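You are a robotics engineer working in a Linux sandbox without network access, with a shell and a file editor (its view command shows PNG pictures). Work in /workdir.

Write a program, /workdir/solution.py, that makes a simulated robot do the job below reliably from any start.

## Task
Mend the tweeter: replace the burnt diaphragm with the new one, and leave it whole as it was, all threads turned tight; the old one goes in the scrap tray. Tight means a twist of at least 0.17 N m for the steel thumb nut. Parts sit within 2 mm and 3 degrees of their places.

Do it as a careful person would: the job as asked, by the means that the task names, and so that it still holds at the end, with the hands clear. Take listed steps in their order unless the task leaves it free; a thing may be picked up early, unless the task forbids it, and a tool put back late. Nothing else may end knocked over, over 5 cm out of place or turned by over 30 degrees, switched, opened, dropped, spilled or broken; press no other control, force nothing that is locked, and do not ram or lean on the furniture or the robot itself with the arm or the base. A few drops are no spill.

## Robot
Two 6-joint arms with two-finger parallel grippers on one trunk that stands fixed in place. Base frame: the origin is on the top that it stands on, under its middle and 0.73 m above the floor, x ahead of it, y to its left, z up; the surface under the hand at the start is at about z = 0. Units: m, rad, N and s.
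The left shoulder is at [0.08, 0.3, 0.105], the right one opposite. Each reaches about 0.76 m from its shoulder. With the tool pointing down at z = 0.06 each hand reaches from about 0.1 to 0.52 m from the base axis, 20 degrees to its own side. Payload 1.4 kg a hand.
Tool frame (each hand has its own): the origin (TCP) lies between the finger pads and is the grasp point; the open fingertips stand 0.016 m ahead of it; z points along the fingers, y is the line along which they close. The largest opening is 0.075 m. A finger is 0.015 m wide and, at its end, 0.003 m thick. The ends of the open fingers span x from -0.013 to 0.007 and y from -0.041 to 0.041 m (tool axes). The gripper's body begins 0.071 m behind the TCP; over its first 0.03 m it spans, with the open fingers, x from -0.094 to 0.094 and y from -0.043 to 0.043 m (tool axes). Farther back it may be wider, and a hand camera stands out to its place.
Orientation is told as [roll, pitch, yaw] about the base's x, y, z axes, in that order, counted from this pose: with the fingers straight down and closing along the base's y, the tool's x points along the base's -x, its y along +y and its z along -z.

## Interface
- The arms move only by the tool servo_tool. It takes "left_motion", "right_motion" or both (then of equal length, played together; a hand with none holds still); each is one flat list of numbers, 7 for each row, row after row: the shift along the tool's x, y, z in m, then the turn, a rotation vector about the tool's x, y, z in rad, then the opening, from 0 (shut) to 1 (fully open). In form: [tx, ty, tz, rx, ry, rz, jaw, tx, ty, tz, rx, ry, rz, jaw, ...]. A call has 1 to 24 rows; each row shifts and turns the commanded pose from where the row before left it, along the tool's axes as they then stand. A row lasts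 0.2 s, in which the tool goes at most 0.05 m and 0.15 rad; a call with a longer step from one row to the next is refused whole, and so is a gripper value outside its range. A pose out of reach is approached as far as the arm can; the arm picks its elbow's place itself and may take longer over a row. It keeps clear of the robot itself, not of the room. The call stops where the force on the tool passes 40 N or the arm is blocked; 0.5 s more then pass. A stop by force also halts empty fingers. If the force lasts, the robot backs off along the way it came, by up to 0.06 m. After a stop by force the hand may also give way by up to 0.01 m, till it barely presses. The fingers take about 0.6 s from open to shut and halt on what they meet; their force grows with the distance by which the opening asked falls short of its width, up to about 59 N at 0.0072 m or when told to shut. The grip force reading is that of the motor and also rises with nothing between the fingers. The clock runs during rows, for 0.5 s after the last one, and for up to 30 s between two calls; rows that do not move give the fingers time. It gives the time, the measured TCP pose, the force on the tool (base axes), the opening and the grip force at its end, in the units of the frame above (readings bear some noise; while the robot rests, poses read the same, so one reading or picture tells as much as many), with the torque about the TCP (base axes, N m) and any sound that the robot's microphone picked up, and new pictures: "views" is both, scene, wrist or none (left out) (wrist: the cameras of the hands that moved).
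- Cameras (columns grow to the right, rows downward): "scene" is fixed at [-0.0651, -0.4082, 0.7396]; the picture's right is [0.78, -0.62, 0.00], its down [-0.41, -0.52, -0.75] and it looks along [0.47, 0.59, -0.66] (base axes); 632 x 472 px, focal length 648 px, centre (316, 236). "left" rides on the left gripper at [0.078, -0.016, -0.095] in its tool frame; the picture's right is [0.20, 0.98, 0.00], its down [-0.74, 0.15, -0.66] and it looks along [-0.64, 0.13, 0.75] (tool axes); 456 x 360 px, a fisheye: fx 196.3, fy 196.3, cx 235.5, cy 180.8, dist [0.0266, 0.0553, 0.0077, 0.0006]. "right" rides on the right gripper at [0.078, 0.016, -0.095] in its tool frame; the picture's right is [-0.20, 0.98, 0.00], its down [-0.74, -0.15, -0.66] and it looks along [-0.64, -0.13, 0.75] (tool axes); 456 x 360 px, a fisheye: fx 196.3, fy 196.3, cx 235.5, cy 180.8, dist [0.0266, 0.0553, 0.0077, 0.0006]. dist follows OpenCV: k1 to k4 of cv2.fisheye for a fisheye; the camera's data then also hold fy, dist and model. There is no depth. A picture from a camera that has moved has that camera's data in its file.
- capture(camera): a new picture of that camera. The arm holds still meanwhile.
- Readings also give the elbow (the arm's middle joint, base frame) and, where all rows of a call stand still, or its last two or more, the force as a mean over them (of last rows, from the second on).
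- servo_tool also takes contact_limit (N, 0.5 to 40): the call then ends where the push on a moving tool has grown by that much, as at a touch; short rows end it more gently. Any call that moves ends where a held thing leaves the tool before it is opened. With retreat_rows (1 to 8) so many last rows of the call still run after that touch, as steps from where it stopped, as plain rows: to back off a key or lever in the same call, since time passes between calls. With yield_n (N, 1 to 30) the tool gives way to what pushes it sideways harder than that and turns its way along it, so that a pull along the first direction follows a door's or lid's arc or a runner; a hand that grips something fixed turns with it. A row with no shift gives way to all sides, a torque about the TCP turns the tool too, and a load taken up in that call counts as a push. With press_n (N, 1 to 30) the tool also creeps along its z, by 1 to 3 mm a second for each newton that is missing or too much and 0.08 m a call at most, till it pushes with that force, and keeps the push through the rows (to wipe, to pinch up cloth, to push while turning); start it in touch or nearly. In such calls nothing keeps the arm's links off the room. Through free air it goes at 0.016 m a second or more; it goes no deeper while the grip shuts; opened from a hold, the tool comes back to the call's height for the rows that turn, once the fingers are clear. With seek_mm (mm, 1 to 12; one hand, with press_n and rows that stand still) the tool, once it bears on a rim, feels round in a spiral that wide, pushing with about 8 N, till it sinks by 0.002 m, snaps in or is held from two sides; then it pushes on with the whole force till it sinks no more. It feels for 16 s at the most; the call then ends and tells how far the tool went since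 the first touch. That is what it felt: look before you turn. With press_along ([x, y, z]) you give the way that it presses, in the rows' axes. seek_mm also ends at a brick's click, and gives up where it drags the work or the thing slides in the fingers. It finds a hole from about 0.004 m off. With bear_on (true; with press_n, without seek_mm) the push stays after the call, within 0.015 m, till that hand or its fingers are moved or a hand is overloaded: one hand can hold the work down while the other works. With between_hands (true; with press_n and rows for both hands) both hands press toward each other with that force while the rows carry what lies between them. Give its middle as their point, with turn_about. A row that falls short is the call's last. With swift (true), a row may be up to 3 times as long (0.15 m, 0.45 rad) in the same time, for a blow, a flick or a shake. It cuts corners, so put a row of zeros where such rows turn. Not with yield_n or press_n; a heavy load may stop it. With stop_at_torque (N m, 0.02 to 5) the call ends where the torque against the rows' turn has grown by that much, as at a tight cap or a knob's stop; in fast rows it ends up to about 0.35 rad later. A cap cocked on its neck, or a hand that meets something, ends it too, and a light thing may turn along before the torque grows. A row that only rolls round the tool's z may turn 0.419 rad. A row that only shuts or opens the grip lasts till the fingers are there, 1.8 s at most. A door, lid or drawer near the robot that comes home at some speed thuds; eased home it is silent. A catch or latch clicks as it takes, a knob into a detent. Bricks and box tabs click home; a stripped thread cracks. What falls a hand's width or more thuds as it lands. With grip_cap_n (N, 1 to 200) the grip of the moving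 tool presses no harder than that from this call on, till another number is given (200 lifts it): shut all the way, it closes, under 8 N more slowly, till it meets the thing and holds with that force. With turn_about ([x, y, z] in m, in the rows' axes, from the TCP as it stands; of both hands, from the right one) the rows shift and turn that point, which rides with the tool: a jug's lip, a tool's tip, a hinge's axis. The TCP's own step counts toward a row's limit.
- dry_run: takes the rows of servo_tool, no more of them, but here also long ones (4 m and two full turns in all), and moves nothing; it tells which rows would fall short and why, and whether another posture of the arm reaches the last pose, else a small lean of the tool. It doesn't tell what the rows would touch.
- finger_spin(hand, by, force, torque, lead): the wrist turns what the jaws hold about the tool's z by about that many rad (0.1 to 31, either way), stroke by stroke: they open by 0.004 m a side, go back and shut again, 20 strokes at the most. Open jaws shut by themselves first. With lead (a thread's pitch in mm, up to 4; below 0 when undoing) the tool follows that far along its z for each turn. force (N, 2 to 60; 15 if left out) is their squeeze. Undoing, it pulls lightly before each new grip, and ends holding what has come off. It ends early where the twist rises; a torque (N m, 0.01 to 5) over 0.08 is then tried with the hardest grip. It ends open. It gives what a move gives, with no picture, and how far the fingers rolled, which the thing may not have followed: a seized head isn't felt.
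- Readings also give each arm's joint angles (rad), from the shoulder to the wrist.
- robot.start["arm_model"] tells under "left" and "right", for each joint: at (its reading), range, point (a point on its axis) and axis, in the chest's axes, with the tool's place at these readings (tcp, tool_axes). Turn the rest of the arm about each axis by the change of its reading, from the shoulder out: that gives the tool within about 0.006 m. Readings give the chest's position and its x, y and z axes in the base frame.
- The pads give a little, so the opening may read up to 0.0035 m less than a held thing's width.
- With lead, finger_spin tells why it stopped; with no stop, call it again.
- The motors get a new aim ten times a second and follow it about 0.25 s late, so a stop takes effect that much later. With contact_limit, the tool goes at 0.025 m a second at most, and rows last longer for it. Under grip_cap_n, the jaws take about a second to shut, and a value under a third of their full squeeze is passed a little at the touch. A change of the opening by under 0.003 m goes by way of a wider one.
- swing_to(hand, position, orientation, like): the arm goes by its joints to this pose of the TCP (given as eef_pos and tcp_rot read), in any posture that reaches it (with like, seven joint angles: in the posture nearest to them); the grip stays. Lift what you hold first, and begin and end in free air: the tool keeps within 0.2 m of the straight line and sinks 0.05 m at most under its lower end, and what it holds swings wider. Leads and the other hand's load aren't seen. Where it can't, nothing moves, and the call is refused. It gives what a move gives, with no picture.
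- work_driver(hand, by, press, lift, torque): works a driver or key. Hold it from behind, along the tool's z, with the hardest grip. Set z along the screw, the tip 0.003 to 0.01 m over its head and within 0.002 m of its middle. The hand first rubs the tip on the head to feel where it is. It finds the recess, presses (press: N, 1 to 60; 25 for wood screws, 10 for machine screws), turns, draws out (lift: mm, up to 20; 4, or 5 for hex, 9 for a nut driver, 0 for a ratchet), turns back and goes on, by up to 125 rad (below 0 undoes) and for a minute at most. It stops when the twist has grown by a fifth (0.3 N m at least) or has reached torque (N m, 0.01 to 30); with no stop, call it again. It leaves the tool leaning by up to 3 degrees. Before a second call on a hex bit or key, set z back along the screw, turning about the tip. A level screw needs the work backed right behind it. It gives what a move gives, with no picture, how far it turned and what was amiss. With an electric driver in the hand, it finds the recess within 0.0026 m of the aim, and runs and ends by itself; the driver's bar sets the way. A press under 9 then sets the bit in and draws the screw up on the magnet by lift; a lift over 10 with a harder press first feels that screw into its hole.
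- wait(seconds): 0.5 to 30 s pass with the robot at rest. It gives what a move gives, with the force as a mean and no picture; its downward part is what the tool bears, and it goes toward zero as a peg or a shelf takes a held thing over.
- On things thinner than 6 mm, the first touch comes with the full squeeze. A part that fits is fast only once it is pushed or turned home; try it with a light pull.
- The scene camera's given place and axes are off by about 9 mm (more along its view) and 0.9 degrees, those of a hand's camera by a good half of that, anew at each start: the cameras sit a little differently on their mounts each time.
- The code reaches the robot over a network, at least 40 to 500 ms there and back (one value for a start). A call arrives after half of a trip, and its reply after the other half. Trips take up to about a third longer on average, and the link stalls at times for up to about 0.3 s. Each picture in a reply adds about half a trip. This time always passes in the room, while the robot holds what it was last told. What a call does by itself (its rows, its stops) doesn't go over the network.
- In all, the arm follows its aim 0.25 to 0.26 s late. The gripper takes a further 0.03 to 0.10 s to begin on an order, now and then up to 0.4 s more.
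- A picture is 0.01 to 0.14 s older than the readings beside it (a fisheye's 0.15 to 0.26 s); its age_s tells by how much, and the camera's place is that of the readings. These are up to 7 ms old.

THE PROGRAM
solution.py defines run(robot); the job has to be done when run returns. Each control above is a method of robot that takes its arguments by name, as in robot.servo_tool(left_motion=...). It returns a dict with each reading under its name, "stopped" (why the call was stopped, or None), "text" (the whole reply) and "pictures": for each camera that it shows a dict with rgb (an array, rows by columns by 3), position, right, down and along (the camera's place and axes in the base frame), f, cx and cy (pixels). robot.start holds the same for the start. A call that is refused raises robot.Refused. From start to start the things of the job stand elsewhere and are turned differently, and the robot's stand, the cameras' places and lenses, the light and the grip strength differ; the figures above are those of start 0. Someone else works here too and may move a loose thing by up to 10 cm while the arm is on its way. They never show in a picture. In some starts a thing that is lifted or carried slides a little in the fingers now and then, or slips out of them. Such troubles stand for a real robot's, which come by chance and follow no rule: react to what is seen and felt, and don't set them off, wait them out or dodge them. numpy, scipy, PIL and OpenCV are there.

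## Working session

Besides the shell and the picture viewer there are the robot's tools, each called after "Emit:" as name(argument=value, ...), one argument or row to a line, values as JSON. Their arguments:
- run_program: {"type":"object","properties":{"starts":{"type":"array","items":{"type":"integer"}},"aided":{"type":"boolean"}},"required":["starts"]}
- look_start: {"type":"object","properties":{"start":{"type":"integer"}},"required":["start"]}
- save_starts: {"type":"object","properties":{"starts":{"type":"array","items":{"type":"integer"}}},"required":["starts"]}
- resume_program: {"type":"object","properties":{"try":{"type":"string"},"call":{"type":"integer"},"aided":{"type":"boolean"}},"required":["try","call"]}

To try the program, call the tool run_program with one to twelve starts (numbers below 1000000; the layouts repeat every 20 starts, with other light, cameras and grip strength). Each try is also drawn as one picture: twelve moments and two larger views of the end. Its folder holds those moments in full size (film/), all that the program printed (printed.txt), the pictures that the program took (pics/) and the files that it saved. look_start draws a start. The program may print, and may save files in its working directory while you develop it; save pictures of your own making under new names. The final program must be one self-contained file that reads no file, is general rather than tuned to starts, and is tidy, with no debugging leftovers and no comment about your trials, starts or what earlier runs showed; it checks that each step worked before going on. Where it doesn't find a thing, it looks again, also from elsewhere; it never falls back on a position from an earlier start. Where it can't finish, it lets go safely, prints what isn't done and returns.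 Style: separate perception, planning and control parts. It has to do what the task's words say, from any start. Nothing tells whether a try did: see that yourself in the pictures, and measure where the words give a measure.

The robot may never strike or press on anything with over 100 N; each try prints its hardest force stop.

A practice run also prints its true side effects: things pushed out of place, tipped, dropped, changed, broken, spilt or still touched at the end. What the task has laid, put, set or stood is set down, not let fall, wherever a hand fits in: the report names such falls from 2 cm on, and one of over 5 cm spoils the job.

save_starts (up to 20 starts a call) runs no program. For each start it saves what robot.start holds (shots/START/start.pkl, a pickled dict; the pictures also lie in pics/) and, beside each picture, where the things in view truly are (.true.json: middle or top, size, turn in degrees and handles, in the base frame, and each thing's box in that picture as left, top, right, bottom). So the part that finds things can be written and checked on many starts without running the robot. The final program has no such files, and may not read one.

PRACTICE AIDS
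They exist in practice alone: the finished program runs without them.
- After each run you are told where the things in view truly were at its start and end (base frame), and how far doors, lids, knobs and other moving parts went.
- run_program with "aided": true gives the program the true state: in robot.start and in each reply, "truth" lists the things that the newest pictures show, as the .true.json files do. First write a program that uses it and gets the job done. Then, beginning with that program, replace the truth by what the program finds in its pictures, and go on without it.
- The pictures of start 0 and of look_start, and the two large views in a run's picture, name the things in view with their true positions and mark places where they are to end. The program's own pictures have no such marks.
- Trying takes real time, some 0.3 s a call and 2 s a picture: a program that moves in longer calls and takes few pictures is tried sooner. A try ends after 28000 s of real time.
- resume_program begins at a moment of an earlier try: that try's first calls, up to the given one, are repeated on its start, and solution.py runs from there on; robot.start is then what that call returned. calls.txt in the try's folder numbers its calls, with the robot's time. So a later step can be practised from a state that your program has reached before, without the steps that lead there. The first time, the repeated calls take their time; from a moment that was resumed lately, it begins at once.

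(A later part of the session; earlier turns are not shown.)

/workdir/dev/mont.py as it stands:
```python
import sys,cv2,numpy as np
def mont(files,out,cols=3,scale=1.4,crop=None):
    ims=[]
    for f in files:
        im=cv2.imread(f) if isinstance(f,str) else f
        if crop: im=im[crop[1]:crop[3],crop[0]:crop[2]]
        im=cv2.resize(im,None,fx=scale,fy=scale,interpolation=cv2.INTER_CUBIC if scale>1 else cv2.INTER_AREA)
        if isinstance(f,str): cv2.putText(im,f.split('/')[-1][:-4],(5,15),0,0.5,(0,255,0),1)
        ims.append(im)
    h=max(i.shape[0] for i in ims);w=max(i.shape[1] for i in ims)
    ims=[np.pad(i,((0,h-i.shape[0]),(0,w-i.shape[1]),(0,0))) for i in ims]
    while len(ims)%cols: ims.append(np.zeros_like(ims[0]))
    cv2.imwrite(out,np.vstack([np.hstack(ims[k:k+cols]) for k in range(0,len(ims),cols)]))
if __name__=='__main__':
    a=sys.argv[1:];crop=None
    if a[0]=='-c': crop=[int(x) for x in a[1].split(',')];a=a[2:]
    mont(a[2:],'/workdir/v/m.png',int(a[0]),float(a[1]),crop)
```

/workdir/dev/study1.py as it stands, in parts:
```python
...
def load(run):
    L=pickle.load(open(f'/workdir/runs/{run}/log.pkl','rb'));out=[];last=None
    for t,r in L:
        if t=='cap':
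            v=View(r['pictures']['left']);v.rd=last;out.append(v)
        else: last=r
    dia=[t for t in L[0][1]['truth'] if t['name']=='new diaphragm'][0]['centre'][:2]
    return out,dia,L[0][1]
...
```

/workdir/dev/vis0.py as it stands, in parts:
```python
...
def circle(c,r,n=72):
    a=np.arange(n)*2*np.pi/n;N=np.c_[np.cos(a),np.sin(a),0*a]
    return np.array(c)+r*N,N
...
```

View /workdir/v/m.png

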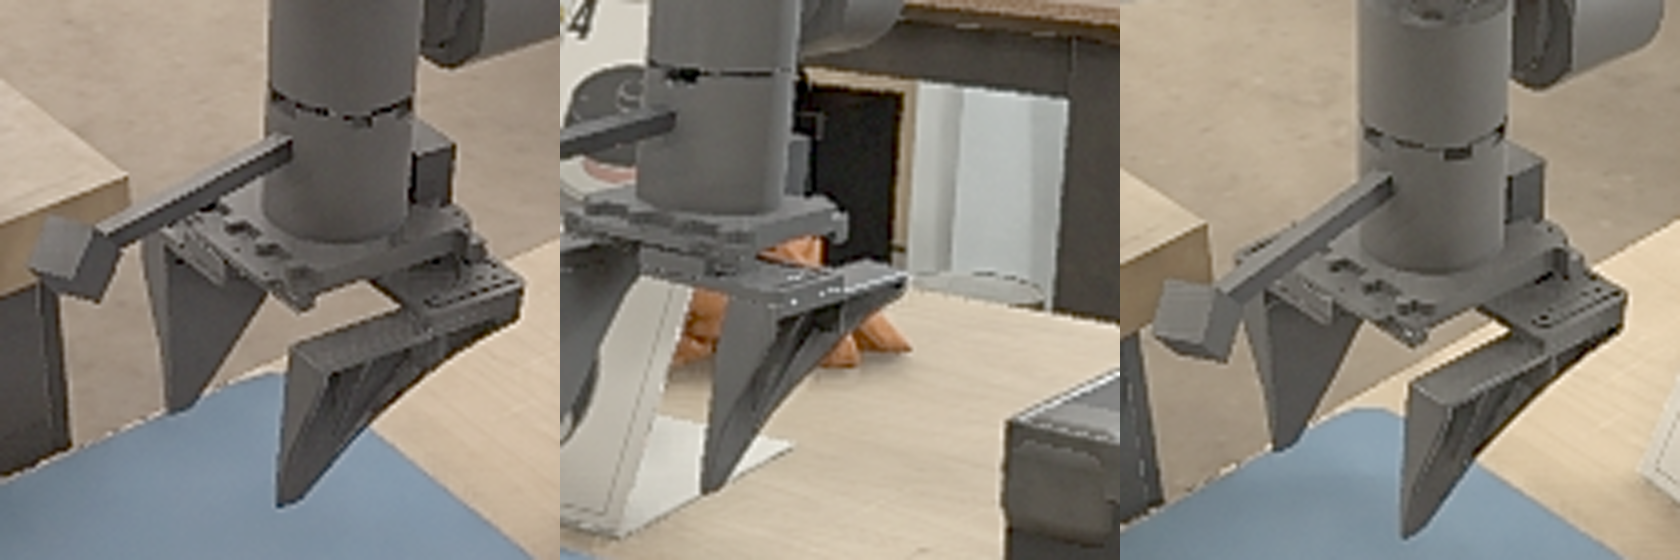

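```bash
mkdir -p /workdir/src; cd /workdir; cat > src/a_geometry.py <<'E'
import cv2
import numpy as np
from scipy import ndimage
from scipy.spatial import ConvexHull
from scipy.spatial.transform import Rotation

UP = np.array([0.0, 0.0, 1.0])
TOOL_DOWN = np.diag([-1.0, 1.0, -1.0])


def turn(vector):
    """Rotation matrix of a rotation vector."""
    return cv2.Rodrigues(np.asarray(vector, float))[0]


def turn_vector(matrix):
    """Rotation vector of a rotation matrix."""
    return Rotation.from_matrix(matrix).as_rotvec()


def frame(position=(0, 0, 0), axes=None):
    """Homogeneous matrix of a place and its axes."""
    result = np.eye(4)
    result[:3, 3] = position
    if axes is not None:
        u, _, v = np.linalg.svd(axes)
        result[:3, :3] = u @ v
    return result


def inverse(pose):
    result = np.eye(4)
    result[:3, :3] = pose[:3, :3].T
    result[:3, 3] = -pose[:3, :3].T @ pose[:3, 3]
    return result


def carry(pose, points):
    """Points given in the frame `pose`, told in the outer frame."""
    return np.asarray(points) @ pose[:3, :3].T + pose[:3, 3]


def shifted(pose, shift):
    result = pose.copy()
    result[:3, 3] += shift
    return result


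def upright(x, y, z, yaw=0.0):
    return frame((x, y, z), turn(UP * yaw))


def gap(target, pose):
    """Shift and rotation vector, in the outer frame, that lead from pose to target."""
    return np.r_[target[:3, 3] - pose[:3, 3], turn_vector(target[:3, :3] @ pose[:3, :3].T)]


def nudged(pose, step):
    """The pose after a step as `gap` tells it."""
    result = shifted(pose, step[:3])
    result[:3, :3] = turn(step[3:]) @ pose[:3, :3]
    return result


def hand_pose(position, yaw, lean=0.0):
    """Tool pose with the fingers down; `lean` tips them away from the camera's side."""
    return frame(position, turn(UP * yaw) @ turn((0, -lean, 0)) @ TOOL_DOWN)


def heading(angle):
    return np.array([np.cos(angle), np.sin(angle), 0.0])


def wrap(angle, period=2 * np.pi):
    return (angle + period / 2) % period - period / 2


def norm(vector, axis=None):
    return np.linalg.norm(vector, axis=axis)


class Linkage:
    """The arm's nominal kinematics, over its six real joints."""

    def __init__(self, start, side):
        model = start["arm_model"][side]
        chest = frame(start["chest position"], np.array(start["chest axes"]).T)
        self.used = [i for i, axis in enumerate(model["axis"]) if norm(axis) > 0.5]
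        self.home = np.array(model["at"])[self.used]
        self.limits = np.array(model["range"])[self.used]
        self.points = carry(chest, np.array(model["point"])[self.used])
        axes = np.array(model["axis"])[self.used] @ chest[:3, :3].T
        self.axes = axes / norm(axes, 1)[:, None]
        self.tool = chest @ frame(model["tcp"], np.array(model["tool_axes"]).T)

    def chain(self, joints):
        """Tool pose, and a point on and the direction of each joint's axis."""
        pose, points, axes = np.eye(4), [], []
        for point, axis, angle in zip(self.points, self.axes, joints - self.home):
            points.append(carry(pose, point))
            axes.append(pose[:3, :3] @ axis)
            step = np.eye(4)
            step[:3, :3] = turn(axis * angle)
            step[:3, 3] = point - step[:3, :3] @ point
            pose = pose @ step
        return pose @ self.tool, np.array(points), np.array(axes)

    def solve(self, target, joints):
        """Joint angles near `joints` that give the target pose, and how far they miss it."""
        joints = np.array(joints, float)
        for _ in range(40):
            pose, points, axes = self.chain(joints)
            error = gap(target, pose)
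            if norm(error) < 1e-6:
                break
            jacobian = np.vstack([np.cross(axes, pose[:3, 3] - points).T, axes.T])
            step = np.linalg.solve(jacobian.T @ jacobian + 1e-7 * np.eye(6), jacobian.T @ error)
            joints += step * min(1.0, 0.4 / np.abs(step).max())
            joints[2] = max(joints[2], 0.4)
        return joints, norm(error)

    def margin(self, joints):
        return np.minimum(joints - self.limits[:, 0], self.limits[:, 1] - joints).min()

    def bearing(self, position):
        """The direction in which the arm stretches to reach a place."""
        return np.arctan2(position[1] - self.points[0][1], position[0] - self.points[0][0])
E
cat > dev/core1.py <<'E'
exec(open('/workdir/src/a_geometry.py').read())
import pickle
np.set_printoptions(precision=4,suppress=True,linewidth=170)
BOARD_Z=0.011; BOARD_HALF=(0.1626,0.368)
TIP=np.array([0.0038,0.0022,0.016])
FINGER=np.array([(0.006,-0.001,0.018),(0.006,0.005,0.018),(-0.008,-0.001,0.018),(-0.008,0.005,0.018),(0.007,-0.001,-0.06),(0.005,0.026,-0.052),(-0.08,-0.001,-0.06),(-0.08,0.026,-0.052),(0.005,0.026,-0.075),(0.005,-0.001,-0.075)])
PALM=np.array([(x,y,z) for x in (0.0,-0.1) for y in (-0.066,0.066) for z in (-0.064,-0.3)])
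def hand_solids(opening):
    return [ConvexHull(p).equations for p in [PALM]+[(FINGER+[0,opening/2,0])*[1,s,1] for s in (1,-1)]]
def through_hull(eye,rays,planes):
    slope=rays@planes[:,:3].T;depth=-(planes[:,:3]@eye+planes[:,3])
    t=depth/np.where(np.abs(slope)<1e-12,1e-12,slope)
    return np.where(slope<0,t,0).max(1)<np.where(slope>=0,t,np.inf).min(1)
def through_drum(eye,points,drum):
    pose,radius,low,high=drum;inv=inverse(pose);eye=carry(inv,eye);d=carry(inv,points)-eye
    a,b=(low-eye[2])/d[:,2],(high-eye[2])/d[:,2]
    t=np.clip(-(d[:,:2]@eye[:2])/(d[:,:2]**2).sum(1),np.minimum(a,b),np.maximum(a,b))
    return (norm(eye[:2]+d[:,:2]*t[:,None],1)<radius)&(t>0)
class View:
    def __init__(s,pic):
        s.rgb=pic['rgb'].astype(np.float32);s.f=pic['f'];s.centre=np.array([pic['cx'],pic['cy']]);s.k=pic.get('dist')
        s.read=frame(pic['position'],np.c_[pic['right'],pic['down'],pic['along']]);s.pose=s.read
        r,g,b=np.moveaxis(s.rgb,2,0)
        s.blue=b-r;s.grey=(r+g+b)/3;s.tint=(b-r)/(b+r+10)
        s.level=np.median(s.tint[s.tint>0.12]) if (s.tint>0.12).any() else 0.25
    def bend(s,t):
        return np.tan(t) if s.k is None else t*np.polyval(np.r_[s.k[::-1],1],t*t)
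    def pixels(s,X):
        r=np.hypot(X[...,0],X[...,1])+1e-12
        return X[...,:2]*(s.f*s.bend(np.arctan2(r,X[...,2]))/r)[...,None]+s.centre
    def project(s,P): return s.pixels(carry(inverse(s.pose),P))
    def rays(s,uv):
        d=(np.asarray(uv,float)-s.centre)/s.f;r=norm(d,-1)+1e-12;T=np.linspace(0,1.5,3000);t=np.interp(r,s.bend(T),T)
        return np.concatenate([d*(np.sin(t)/r)[...,None],np.cos(t)[...,None]],-1)
    def at_height(s,uv,z):
        d=s.rays(uv)@s.pose[:3,:3].T;return s.pose[:3,3]+d*((z-s.pose[2,3])/d[...,2])[...,None]
    def sample(s,im,uv): return ndimage.map_coordinates(im,[uv[...,1],uv[...,0]],order=1,mode='nearest')
    def shows(s,uv,m=3):
        h,w=s.rgb.shape[:2]
        return (uv[...,0]>m)&(uv[...,0]<w-1-m)&(uv[...,1]>m)&(uv[...,1]<h-1-m)&(norm(uv-s.centre,-1)<228)
    def clear(s,uv):
        rays=s.rays(uv)@s.mount[:3,:3].T
        return s.shows(uv)&~np.any([through_hull(s.mount[:3,3],rays,p) for p in s.hand],0)
def blue_edge(v,uv,n,w):
    st=np.arange(-w-3,w+3.01,0.5);Q=uv[:,None]+n[:,None]*st[None,:,None]
    g=ndimage.gaussian_filter1d(v.sample(v.blue,Q),1.6,axis=1,order=1)*2;t=v.sample(v.tint,Q)/v.level
    sc=np.where((np.roll(t,-5,1)>0.5)&(np.roll(t,5,1)<0.4),g,0);sc[:,:6]=0;sc[:,-6:]=0
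    i=np.clip(sc.argmax(1),1,len(st)-2);k=np.arange(len(uv));a,b,c=g[k,i-1],g[k,i],g[k,i+1]
    return st[i]+0.5*np.clip(0.5*(a-c)/(a-2*b+c-1e-9),-1,1)-0.13,(sc[k,i]>3)&(b>=a)&(b>=c)
def ring(r,z,n=72,c=(0,0)):
    a=np.arange(n)*2*np.pi/n;N=np.c_[np.cos(a),np.sin(a),0*a]
    return np.hstack([np.r_[c,z]+r*N,N,np.cross(UP,N)])
def board_rim():
    o=[]
    for ax in (0,1):
        for sg in (1,-1):
            for u in np.arange(0.04-BOARD_HALF[1-ax],BOARD_HALF[1-ax]-0.039,0.008):
                row=np.zeros(9);row[ax]=sg*BOARD_HALF[ax];row[1-ax]=u;row[3+ax]=-sg;row[7-ax]=1;o.append(row)
    return np.array(o)
def placed(pose,o):
    R=pose[:3,:3].T;return np.hstack([carry(pose,o[:,:3]),o[:,3:6]@R,o[:,6:]@R])
def normals(v,o):
    uv=v.pixels(o[:,:3]);t=v.pixels(o[:,:3]+1e-4*o[:,6:])-uv;out=v.pixels(o[:,:3]+1e-4*o[:,3:6])-uv
    n=np.c_[t[:,1],-t[:,0]]/(norm(t,1)[:,None]+1e-12);return uv,n*np.sign((n*out).sum(1))[:,None]
def find_tips(v):
    out=[]
    for sg in (1,-1):
        P=(TIP+[0,v.opening/2,0])*[1,sg,1];inv=inverse(v.mount)
        uv=v.pixels(carry(inv,P));d=uv-v.pixels(carry(inv,P+[0,sg*0.001,-0.015]));d/=norm(d);e=np.array([-d[1],d[0]])
        a=np.arange(-32,22,0.25);b=np.arange(-26,26,0.25);Q=uv+a[:,None,None]*d+b[None,:,None]*e
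        t=v.sample(v.tint,Q)/v.level;lab,n=ndimage.label(t<0.5)
        if n==0: continue
        ids=lab[0][lab[0]>0]
        if len(ids)==0: continue
        m=lab==np.bincount(ids).argmax();rows=np.where(m.any(1))[0];top=rows[-1]
        if top>len(a)-12 or top<50: continue
        wid=m.sum(1)*0.25
        if not(3<wid[top-16]<8 and 7<wid[top-48]<14): continue
        B=v.sample(v.blue,Q);c=int(np.where(m[top-8])[0].mean())
        lv=(np.median(B[top+8:top+12,c-8:c+8])+np.median(B[top-48][m[top-48]]))/2
        lab,n=ndimage.label(B<lv);m=lab==lab[top-16,int(np.where(m[top-16])[0].mean())];top=np.where(m.any(1))[0][-1]
        if top>len(a)-4: continue
        c=np.mean([np.where(m[k])[0].mean() for k in range(top-12,top-5)])
        out.append((P,uv+a[top]*d+(b[0]+0.25*c)*e))
    return out
class Cal:
    SD=np.r_[[0.02,0.02,0.02,0.06,0.04,0.04],[0.01,0.02,0.02],[0.015]*3,[0.01]*2,[0.006]*3,[0.01]*3,[0.03,0.03,0.1],[0.02]*2]
    SLACK=np.r_[[0.0015]*3,[0.002]*3]
    def __init__(s,start,side='left'):
        s.link=Linkage(start,side);s.mount0=inverse(s.link.tool)@View(start['pictures'][side]).read
        s.x=np.zeros(31);s.x[6:9]=[0.015,0.04,0.01];s.cov=np.diag(s.SD**2);s.q=s.link.home
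        s.outline=np.vstack([ring(0.056,0.017,90),ring(0.056,0.038,90),ring(0.055,0.076,90)]);s.rim=board_rim()
        s.drums=[(0.056,0.017,0.038),(0.055,0.038,0.076)];s.others=[]
    def levers(s,q):
        T,P,A=s.link.chain(q);w=(P[5]+T[:3,3])/2;l=np.cross(w-P[1:4],-UP);return (l*A[1:4]).sum(1)-[0.4,0.27,0.04]
    def twist(s,x,lev): return x[:6]+x[25:]+np.r_[0,x[6:9]*lev,0,0]
    def base(s,x): return frame(x[9:12],turn(np.r_[x[12:14],0]))
    def true(s,q,x=None,lev=None):
        x=s.x if x is None else x
        return s.base(x)@s.link.chain(q+s.twist(x,s.levers(q) if lev is None else lev))[0]
    def joints(s,T,q0):
        qt,e=s.link.solve(inverse(s.base(s.x))@T,q0);q=qt-s.twist(s.x,np.zeros(3))
        for _ in range(2): q=qt-s.twist(s.x,s.levers(q))
        return q,(min(s.link.margin(q),s.link.margin(qt)) if e<1e-4 else -1)
    def mount(s,x=None):
        x=s.x if x is None else x
        return nudged(s.mount0,x[14:20])
    def absorb(s,v,opening,tips=False,windows=None):
        q=s.link.solve(v.read@inverse(s.mount0),s.q)[0];s.q=q;lev=s.levers(q);v.opening=opening;v.hand=hand_solids(opening)
        s.x[25:]=0;x0=s.x.copy();x=x0.copy();C=np.zeros((31,31));C[:25,:25]=s.cov;C[25:,25:]=np.diag(s.SLACK**2);I0=np.linalg.inv(C)
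        def cam(x): return s.true(q,x,lev)@s.mount(x)
        def world(x): return np.vstack([placed(upright(x[20],x[21],BOARD_Z,x[22]),s.rim),placed(upright(x[23],x[24],0),s.outline)])
        v.mount=s.mount(x);T=find_tips(v) if tips else []
        TP=np.array([t[0] for t in T]).reshape(-1,3);TU=np.array([t[1] for t in T]).reshape(-1,2)
        for w in windows or ((22,14,8,4,2.5,2) if s.cov[3,3]>0.01**2 else (8,4,2.5,2)):
            v.pose=cam(x);v.mount=s.mount(x);W=world(x);L=placed(inverse(v.pose),W);uv,n=normals(v,L)
            vis=v.clear(uv)&(L[:,2]>0.02)
            for d in [(upright(x[23],x[24],0),*d) for d in s.drums]+s.others: vis&=~through_drum(v.pose[:3,3],W[:,:3]+0.0004*W[:,3:6],d)
            k=np.where(vis)[0];d,ok=blue_edge(v,uv[k],n[k],w);m=uv[k]+n[k]*d[:,None];ok&=v.clear(m);k=k[ok];m=m[ok];n=n[k]
            def res(x): return np.r_[((v.pixels(carry(inverse(cam(x)),world(x)[k,:3]))-m)*n).sum(1),(v.pixels(carry(inverse(s.mount(x)),TP))-TU).ravel()]
            r=res(x);J=np.array([(res(x+e*1e-6)-r)*1e6 for e in np.eye(31)]).T;xl=x.copy();r0=r
            for it in range(6):
                r=r0+J@(x-xl);wt=1/(1+(r/max(w/5,0.4)/(3 if it<2 else 1))**2)/0.6**2;wt[len(k):]=1/0.4**2/(1+(r[len(k):]/(w/2))**2)
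                H=I0+J.T@(J*wt[:,None]);x=x-np.linalg.solve(H,I0@(x-x0)+J.T@(wt*r))
        s.x=x;s.cov=np.linalg.inv(H)[:25,:25];v.pose=cam(x);v.mount=s.mount(x);v.res=res(x);v.m=m;v.tips=TU;v.tool=s.true(q,x,lev)
        v.jump=gap(v.tool,s.true(q,x0,lev));v.chi=(x-x0)@I0@(x-x0)
def draw(v,scale=2):
    im=v.rgb[:,:,::-1].copy();uv=np.stack(np.meshgrid(np.arange(456),np.arange(360)),-1).reshape(-1,2).astype(float)
    im[~v.clear(uv).reshape(360,456)]+=[0,0,35]
    im=cv2.resize(im.clip(0,255).astype(np.uint8),None,fx=scale,fy=scale,interpolation=cv2.INTER_CUBIC)
    for q,e in zip(v.m,v.res): cv2.circle(im,tuple(((q+.5)*scale-.5).round().astype(int)),1,(0,255,0) if abs(e)<0.7 else (0,0,255),-1)
    for q in v.tips: cv2.circle(im,tuple(((q+.5)*scale-.5).round().astype(int)),2,(0,255,255),-1)
    return im
if __name__=='__main__':
    from mont import mont
    import time
    for run in ('003_start0','003_start1','003_start5'):
        L=pickle.load(open(f'/workdir/runs/{run}/log.pkl','rb'));c=Cal(L[0][1]);c.x[20:25]=[0.357,0.065,0,0.367,0.065];V=[];t0=time.time()
        for i in (20,21,22): c.cov[i,i]=1e-10
        c.others=[(upright(*(np.r_[0.367,0.065,0]+0.043*heading(a))),0.013,0.076,0.101) for a in (0,2.094,-2.094)]
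        for t,r in L:
            if t!='cap': last=r;continue
            v=View(r['pictures']['left']);c.absorb(v,last['left_opening'],tips=last['left_opening']>0.03);V.append(v)
            if len(V) in (1,2,3,4,5,6,7,8,12,15,18,22,26) : print(len(V),len(v.m),'%.2f'%np.median(abs(v.res)),'jump',(v.jump*np.r_[[1000]*3,[57]*3]).round(1),'chi %.0f'%v.chi,'tips',v.res[len(v.m):].round(1),(c.x[14:17]*1000).round(1))
        print(c.x.round(4)[:25],time.time()-t0)
        if run[-1]=='0': mont([draw(V[i]) for i in (14,26,29)],'/workdir/v/m.png',3,0.72)
E
cd dev; python3 core1.py
```

```text
1 167 0.08 jump [-3.8  4.5  6.4  0.3  3.8 -0.4] chi 3 tips [-0. -0.] [ 0.8 -5.7 -0.7]
2 174 0.11 jump [-0.  -0.7 -0.2  0.2  0.  -0.3] chi 2 tips [] [ 1.3 -5.4 -0.6]
3 189 0.17 jump [ 0.4  0.2 -4.6 -0.3  0.   0. ] chi 9 tips [] [ 4.  -5.3 -4.1]
4 169 0.09 jump [ 0.5 -1.7 -1.3 -0.1 -0.1 -0.5] chi 7 tips [ 0.  -0.1] [ 4.9 -5.4 -5.9]
5 192 0.11 jump [ 1.1  1.4 -0.4  0.1 -0.1 -0.1] chi 6 tips [] [ 5.2 -5.5 -6.3]
6 206 0.07 jump [ 1.3  0.9 -0.6  0.1 -0.1 -0.1] chi 3 tips [] [ 5.6 -5.6 -7.2]
7 147 0.09 jump [-0.2 -0.9  0.6 -0.1 -0.1 -0.1] chi 3 tips [-0.2  0.3] [ 5.3 -5.8 -6.8]
8 201 0.08 jump [-0.1 -0.5  0.1 -0.  -0.  -0.1] chi 1 tips [-0.1  0.2] [ 5.2 -5.9 -6.8]
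12 195 0.14 jump [ 0.6  0.2 -0.2  0.  -0.1  0.1] chi 1 tips [] [ 5.3 -5.8 -6.9]
15 113 0.07 jump [ 0.1 -0.  -0.4  0.   0.1 -0. ] chi 2 tips [-0.1 -0.1] [ 5.1 -6.  -6.7]
18 136 0.08 jump [-0.8 -1.  -0.3 -0.2  0.2 -0.1] chi 5 tips [0.1 0. ] [ 5.1 -6.1 -6.4]
22 180 0.14 jump [-0.   0.5  0.4  0.1  0.   0.1] chi 5 tips [] [ 4.9 -6.5 -6.1]
26 188 0.13 jump [-0.1 -0.4 -0.1 -0.1  0.  -0.1] chi 2 tips [-0.1  0.2] [ 5.  -6.  -6.5]
[-0.0024  0.0058 -0.0099  0.0763 -0.0042 -0.0267  0.0152  0.0364  0.0307  0.0155  0.0008 -0.0084  0.0008 -0.0107  0.0051 -0.0055 -0.007   0.0006  0.0022 -0.0097  0.357
  0.065   0.      0.3664  0.0656] 10.166428327560425
1 148 0.06 jump [ 4.6 -3.2 -5.3  0.4  0.9  1. ] chi 1 tips [0. 0.] [-1.3  2.2  0.9]
2 166 0.10 jump [-1.3  4.9 -1.  -0.3 -0.3 -0.6] chi 3 tips [] [-1.3  2.5  1.8]
3 190 0.17 jump [-3.8  0.4  2.8  0.2 -0.1  0.1] chi 9 tips [] [-3.4  2.   5.1]
4 168 0.11 jump [-1.2 -1.2  0.3 -0.1  0.1 -0.6] chi 6 tips [-0.2 -0.1] [-3.5  1.5  5. ]
5 179 0.10 jump [-0.2  0.1 -0.4  0.1 -0.1  0.1] chi 2 tips [] [-3.5  1.6  5. ]
6 197 0.11 jump [-0.5 -0.   0.2 -0.1 -0.1  0. ] chi 1 tips [] [-3.5  1.5  5. ]
7 176 0.09 jump [ 0.2 -0.9  0.4 -0.1 -0.  -0.1] chi 2 tips [-0.1 -0.1] [-3.8  1.2  5.5]
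8 194 0.08 jump [-0.2 -0.3  0.7 -0.  -0.   0. ] chi 1 tips [-0.1 -0. ] [-3.9  1.1  5.7]
12 189 0.16 jump [ 0.3  0.4  0.4  0.1 -0.1 -0. ] chi 1 tips [-0.3  0.1] [-3.9  0.9  5.8]
15 124 0.06 jump [ 0.2  0.1 -0.4 -0.  -0.  -0.2] chi 2 tips [-0.1  0.2] [-4.   0.7  6.1]
18 148 0.05 jump [-0.9 -1.3 -0.1 -0.2  0.1 -0.1] chi 7 tips [ 0.1 -0.2] [-4.1  0.7  6.3]
22 170 0.11 jump [-0.2  0.   0.8  0.1 -0.1 -0. ] chi 4 tips [] [-4.2  0.4  6.6]
26 142 0.12 jump [-0.2 -0.3 -0.3 -0.1  0.1 -0.2] chi 3 tips [-0.5  0. ] [-4.1  1.   5.9]
[ 0.0013  0.0034  0.0065  0.0038 -0.0037  0.0034  0.0136  0.0286  0.011   0.0031  0.0022 -0.0041  0.0027 -0.0101 -0.0041  0.001   0.0059  0.0013 -0.0018 -0.0051  0.357
  0.065  -0.      0.3667  0.0653] 9.354042291641235
1 143 0.07 jump [ 6.6 -1.5 -5.3  2.3  2.5  1.4] chi 3 tips [] [-2.1 -1.1  0.2]
2 163 0.13 jump [-1.9  2.9 -0.8  0.5  0.2 -0.2] chi 4 tips [] [-2.3 -1.2  1. ]
3 176 0.11 jump [-7.7  2.   0.1 -0.1  0.2 -0. ] chi 5 tips [] [-8.4 -3.6  1. ]
4 152 0.10 jump [ 0.4 -1.3  4.7 -0.2  0.1 -0.5] chi 9 tips [-0.2 -0.1] [-6.6 -3.2  5.7]
5 181 0.12 jump [ 0.5  0.7 -0.6  0.1 -0.2 -0. ] chi 6 tips [] [-6.6 -3.2  5.8]
6 187 0.11 jump [ 0.7  0.7 -0.8 -0.  -0.2 -0.1] chi 3 tips [] [-6.4 -3.4  5.2]
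7 155 0.08 jump [ 0.3 -0.2 -0.  -0.1 -0.1 -0. ] chi 1 tips [-0.1 -0.1] [-6.5 -3.7  5.4]
8 193 0.09 jump [ 0.2 -0.6  0.6 -0.1 -0.1 -0.1] chi 1 tips [-0.1 -0.1] [-6.6 -3.8  5.5]
12 187 0.19 jump [-0.7 -0.3  0.2  0.1  0.1 -0.2] chi 3 tips [ 0.1 -0.5] [-6.7 -4.4  6.3]
15 112 0.08 jump [ 0.3 -0.5 -0.4 -0.1  0.1  0. ] chi 4 tips [-0.2 -0.1] [-6.9 -4.5  6.6]
18 137 0.06 jump [-0.4 -0.7 -0.1 -0.2  0.1 -0.1] chi 3 tips [0.1 0. ] [-7.  -4.7  6.9]
22 166 0.11 jump [-0.3 -0.2  0.5  0.1 -0.1 -0.1] chi 4 tips [] [-7.2 -5.2  7.4]
26 129 0.13 jump [ 0.1 -0.4 -0.1 -0.1  0.1 -0.2] chi 3 tips [-0.3  0.1] [-7.  -4.5  6.5]
[ 0.0057  0.0141  0.0026  0.05    0.0245  0.0089  0.0128  0.0342  0.0208  0.0141 -0.0003 -0.0062  0.0028 -0.0192 -0.0069 -0.0043  0.0064 -0.004  -0.0096 -0.0144  0.357
  0.065   0.      0.3667  0.0651] 10.40735673904419
```

View /workdir/v/m.png

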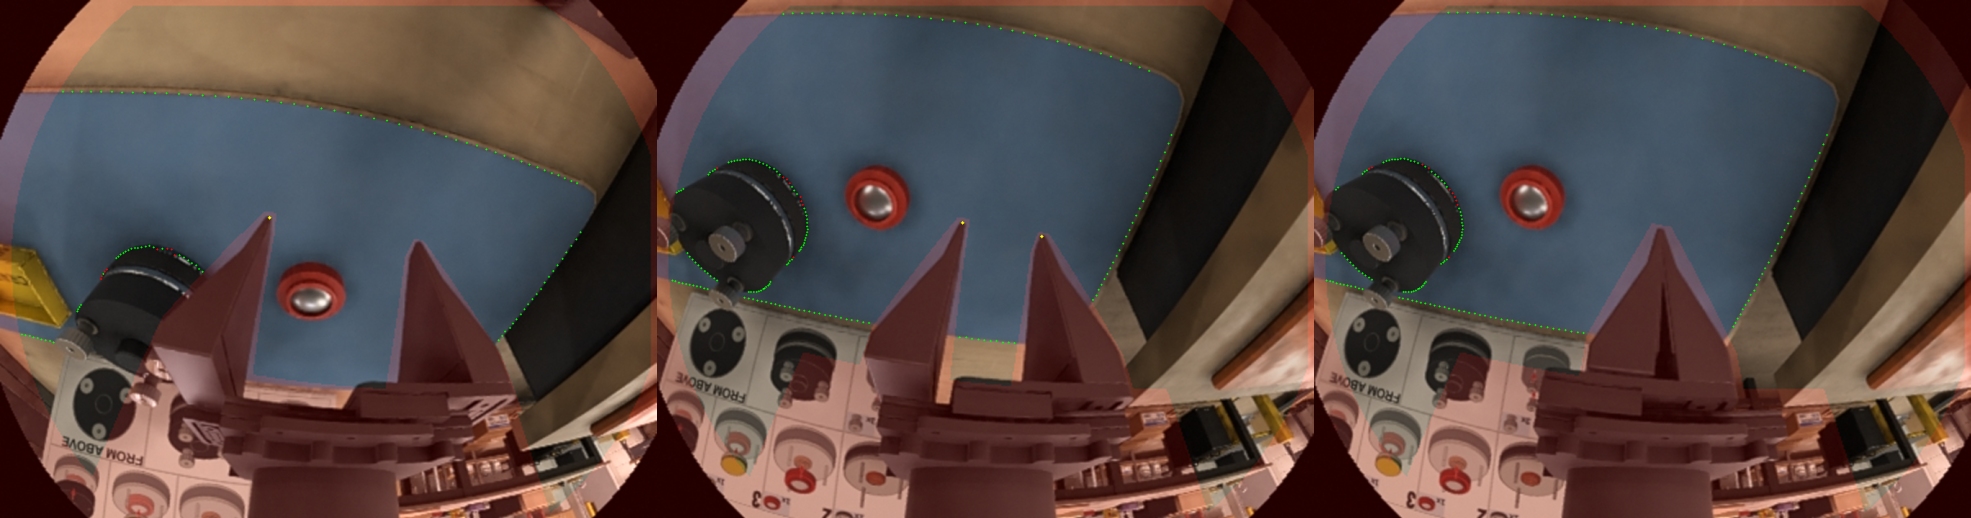

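```bash
cd /workdir; sed -i 's/if not(3<wid\[top-16\]<8 and 7<wid\[top-48\]<14): continue/if not(2.5<wid[top-16]<10 and 6<wid[top-48]<17): continue/; s/\[0.015\]\*3,\[0.01\]\*2,/[0.015]*3,[0.01,0.02],/' dev/core1.py
cat > dev/rec.py <<'E'
"""Development only: logs every call, and replays an earlier try's replies for resume_program."""
import pickle, numpy as np, os
class Rec:
    def __init__(s,robot,resume=None):
        s.r=robot;s.Refused=robot.Refused if robot else Exception;s.old=[];s.n=0;s.f=open('calls.pkl','wb');s.t=open('log.txt','w',buffering=1);s.truth={}
        if resume:
            s.old=load(resume[0])[:resume[1]+1];s.start=s.old[0][2]
        else: s.start=robot.start
        pickle.dump(('start',{},s.start),s.f);s.note(s.start)
    def note(s,r):
        if r.get('truth'):
            T={}
            for t in r['truth']:
                if 'size' in t and 'centre' in t: T.setdefault(t['name'],[]).append(t)
            s.truth.update(T)
    def say(s,*a): print(*a,file=s.t)
    def __getattr__(s,name):
        def call(**kw):
            s.n+=1
            if s.n<len(s.old):
                nm,_,r=s.old[s.n]
                if nm!=name: raise RuntimeError(f'replay mismatch at {s.n}: {nm} vs {name}')
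            else: r=getattr(s.r,name)(**kw)
            pickle.dump((name,kw,r),s.f);s.f.flush();s.note(r)
            if name!='capture':
                ex=[l for l in r['text'].split('\n') if not l.startswith(('clock','left_','right_','chest','left joints allow','right joints allow'))]
                d='right' if kw.get('hand')=='right' or 'right_motion' in kw else 'left'
                k={a:b for a,b in kw.items() if not a.endswith('motion') and a!='hand'}
                if d+'_eef_pos' in r: s.say(f"#{s.n} {name[:5]} {k or ''} t{r['clock']} o{r[d+'_opening']} g{r[d+'_grip_force']} F{r[d+'_ft_force']} T{r[d+'_ft_torque']}",r['stopped'] or '',' | '.join(ex))
                else: s.say(f"#{s.n} {name} {r['text']}")
            return r
        return call
def load(run):
    out=[];f=open(f'/workdir/runs/{run}/calls.pkl','rb')
    while True:
        try: out.append(pickle.load(f))
        except EOFError: return out
E
cat > dev/ctl1.py <<'E'
from core1 import *
from rec import Rec
class Arm:
    def __init__(s,robot):
        s.r=robot;s.cal=c=Cal(robot.start);s.take(robot.start);s.cmd=s.read.copy();s.jaw=1.0
        T=robot.truth;b=T['repair board'][0]['centre'];m=T['horn tweeter magnet'][0]['centre'];c.x[20:25]=[b[0],b[1],0,m[0],m[1]]
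        for i in (20,21,22): c.cov[i,i]=1e-10
        s.C=np.r_[m[:2],0]
        c.others=[(upright(*(s.C+0.043*heading(a))),0.013,0.076,0.101) for a in (0,2.094,-2.094)]
    def take(s,r):
        s.last=r;s.read=frame(r['left_eef_pos'],Rotation.from_euler('xyz',r['left_tcp_rot']).as_matrix()@TOOL_DOWN)
        s.q=s.cal.link.solve(s.read,np.array(r['left_joint angles'])[s.cal.link.used])[0];s.opening=r['left_opening'];s.F=np.array(r['left_ft_force'])
        return r
    def pose(s): return s.cal.true(s.q)
    def aim(s): return s.cal.true(s.cal.link.solve(s.cmd,s.q)[0])
    def sync(s): s.cmd=s.read.copy()
    def tell(s,tag,T=None):
        P=s.pose();z=P[:3,2]
        s.r.say('   ',tag,'at',(P[:3,3]*1000).round(1),'tilt',np.degrees(z[:2]).round(1),'yaw %.2f'%np.arctan2(P[0,1]*-1,P[1,1]),'lag',(gap(s.cmd,s.read)*np.r_[[1000]*3,[57]*3]).round(1),'q5 %.2f q7 %.2f'%(s.q[3],s.q[5]))
    def move(s,*Ts,jaw=None,step=0.025,rstep=0.12,hold=1,tag='',**kw):
        if jaw is not None: s.jaw=jaw
        A=s.aim();rows=[];q=s.q;cmd=s.cmd;mg=9
        for T in Ts:
            g=gap(T,A);n=int(max(1,np.ceil(norm(g[:3])/step),np.ceil(norm(g[3:])/rstep)))
            for i in range(1,n+1):
                q,m=s.cal.joints(nudged(A,g*i/n),q);mg=min(mg,m);W=s.cal.link.chain(q)[0];D=inverse(cmd)@W;cmd=W
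                rows.append(list(D[:3,3])+list(turn_vector(D[:3,:3]))+[s.jaw])
            A=T
        rows+=[[0]*6+[s.jaw]]*hold
        if mg<0.01: s.r.say('    MARGIN',round(mg,3))
        while rows:
            r=s.take(s.r.servo_tool(left_motion=[float(x) for row in rows[:24] for x in row],**kw));rows=rows[24:]
        s.cmd=cmd
        if r['stopped']: s.sync()
        s.tell(tag);return r
    def grip(s,jaw,n=3,**kw):
        s.jaw=jaw;r=s.take(s.r.servo_tool(left_motion=[0,0,0,0,0,0,jaw]*n,**kw));s.tell('grip');return r
    def look(s,tips=False,absorb=True):
        v=View(s.r.capture(camera='left')['pictures']['left'])
        if absorb:
            s.cal.absorb(v,s.opening,tips)
            s.r.say('    look #%d'%s.r.n,len(v.m),len(v.tips),'%.2f'%np.median(abs(v.res)),'jump',(v.jump*np.r_[[1000]*3,[57]*3]).round(1),'at',(v.tool[:3,3]*1000).round(1))
        return v
    def truth(s,*names):
        for n in s.r.truth:
            if any(k in n for k in names): s.r.say('      TRUTH',n,[(t['centre'],t['size'],t['yaw'],t['tilt'],t['foot_top_z']) for t in s.r.truth[n]])
    def survey(s):
        C=s.C
        for d,yaw,tips in (((-0.04,0.2,0.13),0,1),((-0.02,0.1,0.135),0.9,1),((-0.02,0.04,0.135),0.7,0),((-0.02,0.04,0.135),-0.7,0),((-0.02,0.06,0.135),-2.1,0),((-0.06,0.14,0.09),-1.2,1)):
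            s.move(hand_pose(C+d,yaw),hold=2);s.look(tips)
        s.r.say(s.cal.x.round(4))
E
cat > solution.py <<'E'
import sys; sys.path.insert(0,'/workdir/dev')
from ctl1 import *
def run(robot):
    robot=Rec(robot);a=Arm(robot);a.survey()
    N=a.C+0.043*heading(2.0944)
    a.move(shifted(a.aim(),UP*0.045),hand_pose(N+UP*0.13,-0.7),jaw=0.55);a.look()
    a.move(hand_pose(N+UP*0.108,-0.7));a.look()
    a.move(hand_pose(N+UP*0.097,-0.7));a.look();a.truth('nut')
    for k in range(6):
        r=a.take(robot.finger_spin(hand='left',by=-6.3,force=25,lead=-1.5));a.sync();a.tell('spin');a.look();a.truth('nut','magnet')
        if a.opening<0.026: break
E
```

```text
(no output)
```

Emit:
run_program(
  starts=[0],
  aided=true,
)

```text
start 0: the program ran to its end; ended at 197 s after 24 calls; force stops 0; side effects: hd nut1 is still touched; picture: runs/004_start0/film.png
truly, at the start (base frame, m): new diaphragm middle [0.337, 0.199, 0.02], turned 57.0 degrees; rear cover middle [0.367, 0.065, 0.069], turned -90.0 degrees; steel thumb nut middle [0.41, 0.065, 0.089], turned -90.0 degrees; steel thumb nut middle [0.346, 0.102, 0.089], turned -90.0 degrees; steel thumb nut middle [0.346, 0.028, 0.089], turned -90.0 degrees; scrap tray top [0.387, -0.145, 0.015], turned -90.0 degrees; scrap tray middle [0.387, -0.145, 0.023], turned -90.0 degrees; horn tweeter magnet middle [0.367, 0.065, 0.049], turned -90.0 degrees; repair board middle [0.357, 0.065, 0.006], turned -90.0 degrees; tweeter leaflet middle [0.643, 0.049, 0.133], turned -91.0 degrees; flight case left latch middle [0.488, -0.617, -0.015], turned to 0.0 degrees (shut 0.0, open 70.0); cable reeler crank middle [0.306, 0.68, 0.312], turned to 0.0 degrees (shut 0.0, open 360.0)
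truly, at the end (base frame, m): new diaphragm middle [0.337, 0.199, 0.02], turned 57.0 degrees; rear cover middle [0.367, 0.065, 0.069], turned -90.0 degrees; steel thumb nut middle [0.41, 0.065, 0.089], turned -90.0 degrees; steel thumb nut middle [0.346, 0.102, 0.089], turned 15.0 degrees; steel thumb nut middle [0.346, 0.028, 0.089], turned -90.0 degrees; scrap tray top [0.387, -0.145, 0.015], turned -90.0 degrees; horn tweeter magnet middle [0.367, 0.065, 0.049], turned -90.0 degrees; repair board middle [0.357, 0.065, 0.006], turned -90.0 degrees; scrap tray middle [0.387, -0.145, 0.023], turned -90.0 degrees; tweeter leaflet middle [0.643, 0.049, 0.133], turned -91.0 degrees; flight case left latch middle [0.488, -0.617, -0.015], turned to 0.0 degrees (shut 0.0, open 70.0)
truly, parts that move: flight case left latch turns from 0 (shut) to 70 (open) degrees: 0 at the start, 0 to 0 on the way, 0 at the end; cable reeler crank turns from 0 (shut) to 360 (open) degrees: 0 at the start, 0 to 0 on the way, 0 at the end
```

```bash
cd /workdir; cat runs/004_start0/log.txt | cut -c1-420
```

```text
#1 servo  t2.0 o0.0751 g0.1 F[2.2, 0.9, 0.6] T[-0.01, 0.04, -0.02]  
     at [326.5 266.1 129.3] tilt [-0.6 -0.3] yaw -0.00 lag [ 0.5 -1.1  0.7  0.3 -0.6  0.1] q5 1.35 q7 0.10
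    look #2 175 2 0.12 jump [ 0.2  3.3 -2.1  0.2  3.8 -0.5] at [326.8 269.5 127.2]
#3 servo  t5.5 o0.0751 g0.0 F[-1.6, 1.6, -0.5] T[-0.01, 0.03, -0.03]  
     at [346.6 165.5 133.6] tilt [-0.3 -0.1] yaw 0.90 lag [ 0.3 -0.6  1.4  0.1 -0.3  0.1] q5 1.32 q7 1.23
    look #4 164 2 0.17 jump [-2.3  2.3 -0.4  0.1 -0.1 -0. ] at [344.7 168.5 133.4]
#5 servo  t8.0 o0.0751 g0.1 F[-1.4, 2.1, -1.5] T[0.0, 0.01, 0.05]  
     at [348.3 104.8 135.8] tilt [ 0.6 -0.2] yaw 0.70 lag [-1.3  0.2 -1.   0.2  0.6 -0.2] q5 1.35 q7 1.22
    look #6 188 0 0.09 jump [ 0.5  1.1 -0.6  0.3 -0.3  0. ] at [349.1 105.8 135.4]
#7 servo  t12.3 o0.0751 g0.0 F[-2.4, 1.7, -1.9] T[0.01, -0.01, 0.0]  
     at [348.  106.3 135.2] tilt [ 0.2 -0. ] yaw -0.70 lag [-1.1 -1.3 -0.2  0.   0.2 -0.3] q5 1.42 q7 -0.06
    look #8 208 0 0.08 jump [ 1.3 -1.2 -0.  -0.  -0.1 -0.1] at [348.7 104.9 135.4]
#9 servo  t16.6 o0.0751 g0.1 F[2.3, -1.8, 1.5] T[0.02, -0.04, 0.0]  
     at [347.4 125.6 133.2] tilt [-0.2  0.1] yaw -2.09 lag [-0.4 -0.7  1.9 -0.1 -0.2 -0.3] q5 1.34 q7 -1.38
    look #10 190 0 0.06 jump [-0.5 -2.1  0.8 -0.2  0.  -0.2] at [345.7 124.5 134.1]
#11 servo  t20.1 o0.0751 g0.1 F[1.4, -1.0, 0.9] T[-0.01, 0.01, -0.05]  
     at [307.1 204.1  90.3] tilt [-0.2  0.1] yaw -1.21 lag [-0.1  1.  -0.2 -0.1 -0.2  0.3] q5 1.14 q7 -0.69
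    look #12 143 2 0.10 jump [ 0.2 -1.6 -0.4 -0.2  0.2 -0.2] at [306.8 203.3  90.1]
[-0.0047  0.0105 -0.0227  0.0847  0.0011 -0.0178  0.0122  0.0444  0.0128  0.0133 -0.0003 -0.0104 -0.0035 -0.0101  0.0056 -0.0042 -0.0083  0.0011  0.0031  0.      0.357
  0.065  -0.      0.366   0.0657  0.0019  0.0008  0.0002 -0.0007 -0.0032 -0.0008]
#13 servo  t23.1 o0.041 g0.1 F[-1.8, 1.8, -0.6] T[-0.03, -0.04, 0.01]  
     at [346.6 103.  130.5] tilt [ 0.2 -0.3] yaw -0.70 lag [-1.2 -0.8 -0.6  0.3  0.2 -0. ] q5 1.39 q7 -0.05
    look #14 187 0 0.08 jump [ 0.7  0.8  0.4  0.1 -0.   0. ] at [347.5 104.3 131.2]
#15 servo  t25.0 o0.041 g0.0 F[1.9, -1.8, 0.9] T[0.0, 0.02, -0.01]  
     at [346.  102.7 107.3] tilt [-0.3  0.2] yaw -0.70 lag [-0.5 -0.5  0.8 -0.2 -0.3 -0.2] q5 1.30 q7 -0.04
    look #16 174 0 0.10 jump [ 0.1  0.4 -0.2  0.1  0.1 -0. ] at [345.1 102.5 106.5]
#17 servo  t26.7 o0.041 g0.2 F[2.4, -1.9, 0.6] T[-0.02, 0.04, 0.01]  
     at [345.1 103.6  94.4] tilt [-0.5  0.4] yaw -0.70 lag [ 0.5 -1.4  2.8 -0.4 -0.5 -0.3] q5 1.26 q7 -0.04
    look #18 169 0 0.06 jump [ 0.3  0.4 -0.2  0.   0.  -0. ] at [344.2 103.1  94.3]
      TRUTH steel thumb nut [([0.41, 0.065, 0.089], [0.025, 0.025, 0.025], -90.0, 0, [0.076, 0.101]), ([0.346, 0.102, 0.089], [0.025, 0.025, 0.025], -90.0, 0, [0.076, 0.101]), ([0.346, 0.028, 0.089], [0.025, 0.025, 0.025], -90.0, 0, [0.076, 0.101])]
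#19 finge {'by': -6.3, 'force': 25, 'lead': -1.5} t94.7 o0.0745 g0.2 F[-1.1, 0.6, -0.6] T[-0.02, 0.11, -0.05]  fingers rolled: -1.78 | strokes: 4
    spin at [341.2 102.9  93. ] tilt [-3.  -2.2] yaw 1.54 lag [0. 0. 0. 0. 0. 0.] q5 1.18 q7 2.04
    look #20 125 0 0.14 jump [-1.5 -0.6  0.3 -0.1  0.1 -0.3] at [339.8 102.6  94. ]
      TRUTH steel thumb nut [([0.41, 0.065, 0.089], [0.025, 0.025, 0.025], -90.0, 0, [0.076, 0.101]), ([0.346, 0.102, 0.089], [0.025, 0.025, 0.025], 14.0, 0, [0.077, 0.102]), ([0.346, 0.028, 0.089], [0.025, 0.025, 0.025], -90.0, 0, [0.076, 0.101])]
      TRUTH horn tweeter magnet [([0.367, 0.065, 0.049], [0.112, 0.112, 0.076], -90.0, 0, [0.011, 0.088])]
#21 finge {'by': -6.3, 'force': 25, 'lead': -1.5} t163.2 o0.075 g0.1 F[-1.0, -0.3, 0.0] T[-0.04, 0.07, -0.05]  fingers rolled: -0.052 | strokes: 3
    spin at [343.9 104.   93.5] tilt [-3.2 -2.6] yaw 1.55 lag [0. 0. 0. 0. 0. 0.] q5 1.18 q7 2.05
    look #22 123 0 0.14 jump [-1.3 -0.9  0.6 -0.1  0.1 -0.3] at [344.  104.6  93.8]
      TRUTH steel thumb nut [([0.41, 0.065, 0.089], [0.025, 0.025, 0.025], -90.0, 0, [0.076, 0.101]), ([0.346, 0.102, 0.089], [0.025, 0.025, 0.025], 15.0, 0, [0.077, 0.102]), ([0.346, 0.028, 0.089], [0.025, 0.025, 0.025], -90.0, 0, [0.076, 0.101])]
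      TRUTH horn tweeter magnet [([0.367, 0.065, 0.049], [0.112, 0.112, 0.076], -90.0, 0, [0.011, 0.088])]
#23 finge {'by': -6.3, 'force': 25, 'lead': -1.5} t197.1 o0.0237 g22.4 F[-0.2, -1.6, 0.3] T[0.08, -0.09, 0.02] the arm has no room for the strokes fingers rolled: -0.052 | strokes: 3 | stopped: the arm has no room for the strokes
    spin at [343.9 111.4  92.8] tilt [-3.5 -3.1] yaw 1.58 lag [0. 0. 0. 0. 0. 0.] q5 1.18 q7 2.05
    look #24 137 0 0.16 jump [-0.5 -0.8 -0.1  0.1 -0.  -0.3] at [344.7 112.3  92.4]
      TRUTH steel thumb nut [([0.41, 0.065, 0.089], [0.025, 0.025, 0.025], -90.0, 0, [0.076, 0.101]), ([0.346, 0.102, 0.089], [0.025, 0.025, 0.025], 15.0, 0, [0.077, 0.102]), ([0.346, 0.028, 0.089], [0.025, 0.025, 0.025], -90.0, 0, [0.076, 0.101])]
      TRUTH horn tweeter magnet [([0.367, 0.065, 0.049], [0.112, 0.112, 0.076], -90.0, 0, [0.011, 0.088])]
```

```bash
cd /workdir; ls runs/004_start0/film; python3 dev/mont.py 3 1 runs/004_start0/film/0[2357]*.png runs/004_start0/film/1[01]*.png; python3 -c "
import cv2;print(cv2.imread('v/m.png').shape)
import sys;sys.path.insert(0,'dev')
from rec import load
L=load('004_start0');print(L[19][2]['text'])"
```

```text
00_0s.png
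01_6s.png
02_6s.png
03_12s.png
04_20s.png
05_25s.png
06_25s.png
07_95s.png
08_163s.png
09_197s.png
10_197s.png
11_197s.png
(800, 1920, 3)
clock: 94.7
left_eef_pos: [0.3407, 0.0944, 0.099]
left_tcp_rot: [-0.002, 0.07, 1.552]
left_ft_force: [-1.1, 0.6, -0.6]
left_mean force: [-1.67, 0.53, 0.64]
left_ft_torque: [-0.02, 0.11, -0.05]
left_opening: 0.0745
left_grip_force: 0.2
left_joint angles: [0.489, 0.176, 0.0, 1.751, 1.183, 1.508, 2.042]
left_elbow: [0.1188, 0.2683, 0.3652]
right_eef_pos: [0.3977, -0.2964, 0.119]
right_tcp_rot: [0.004, 0.035, 0.002]
right_ft_force: [-0.5, 0.1, -1.3]
right_mean force: [-0.33, 0.07, 0.15]
right_ft_torque: [-0.01, 0.02, -0.03]
right_opening: 0.075
right_grip_force: 0.0
right_joint angles: [0.007, 0.464, 0.0, 1.283, 1.429, 1.566, 0.007]
right_elbow: [0.1977, -0.2996, 0.343]
chest position: [-0.0, 0.0, 0.105]
chest axes: [[1.0, 0.0, 0.0], [0.0, 1.0, 0.0], [0.0, 0.0, 1.0]]
fingers rolled: -1.78
strokes: 4
```

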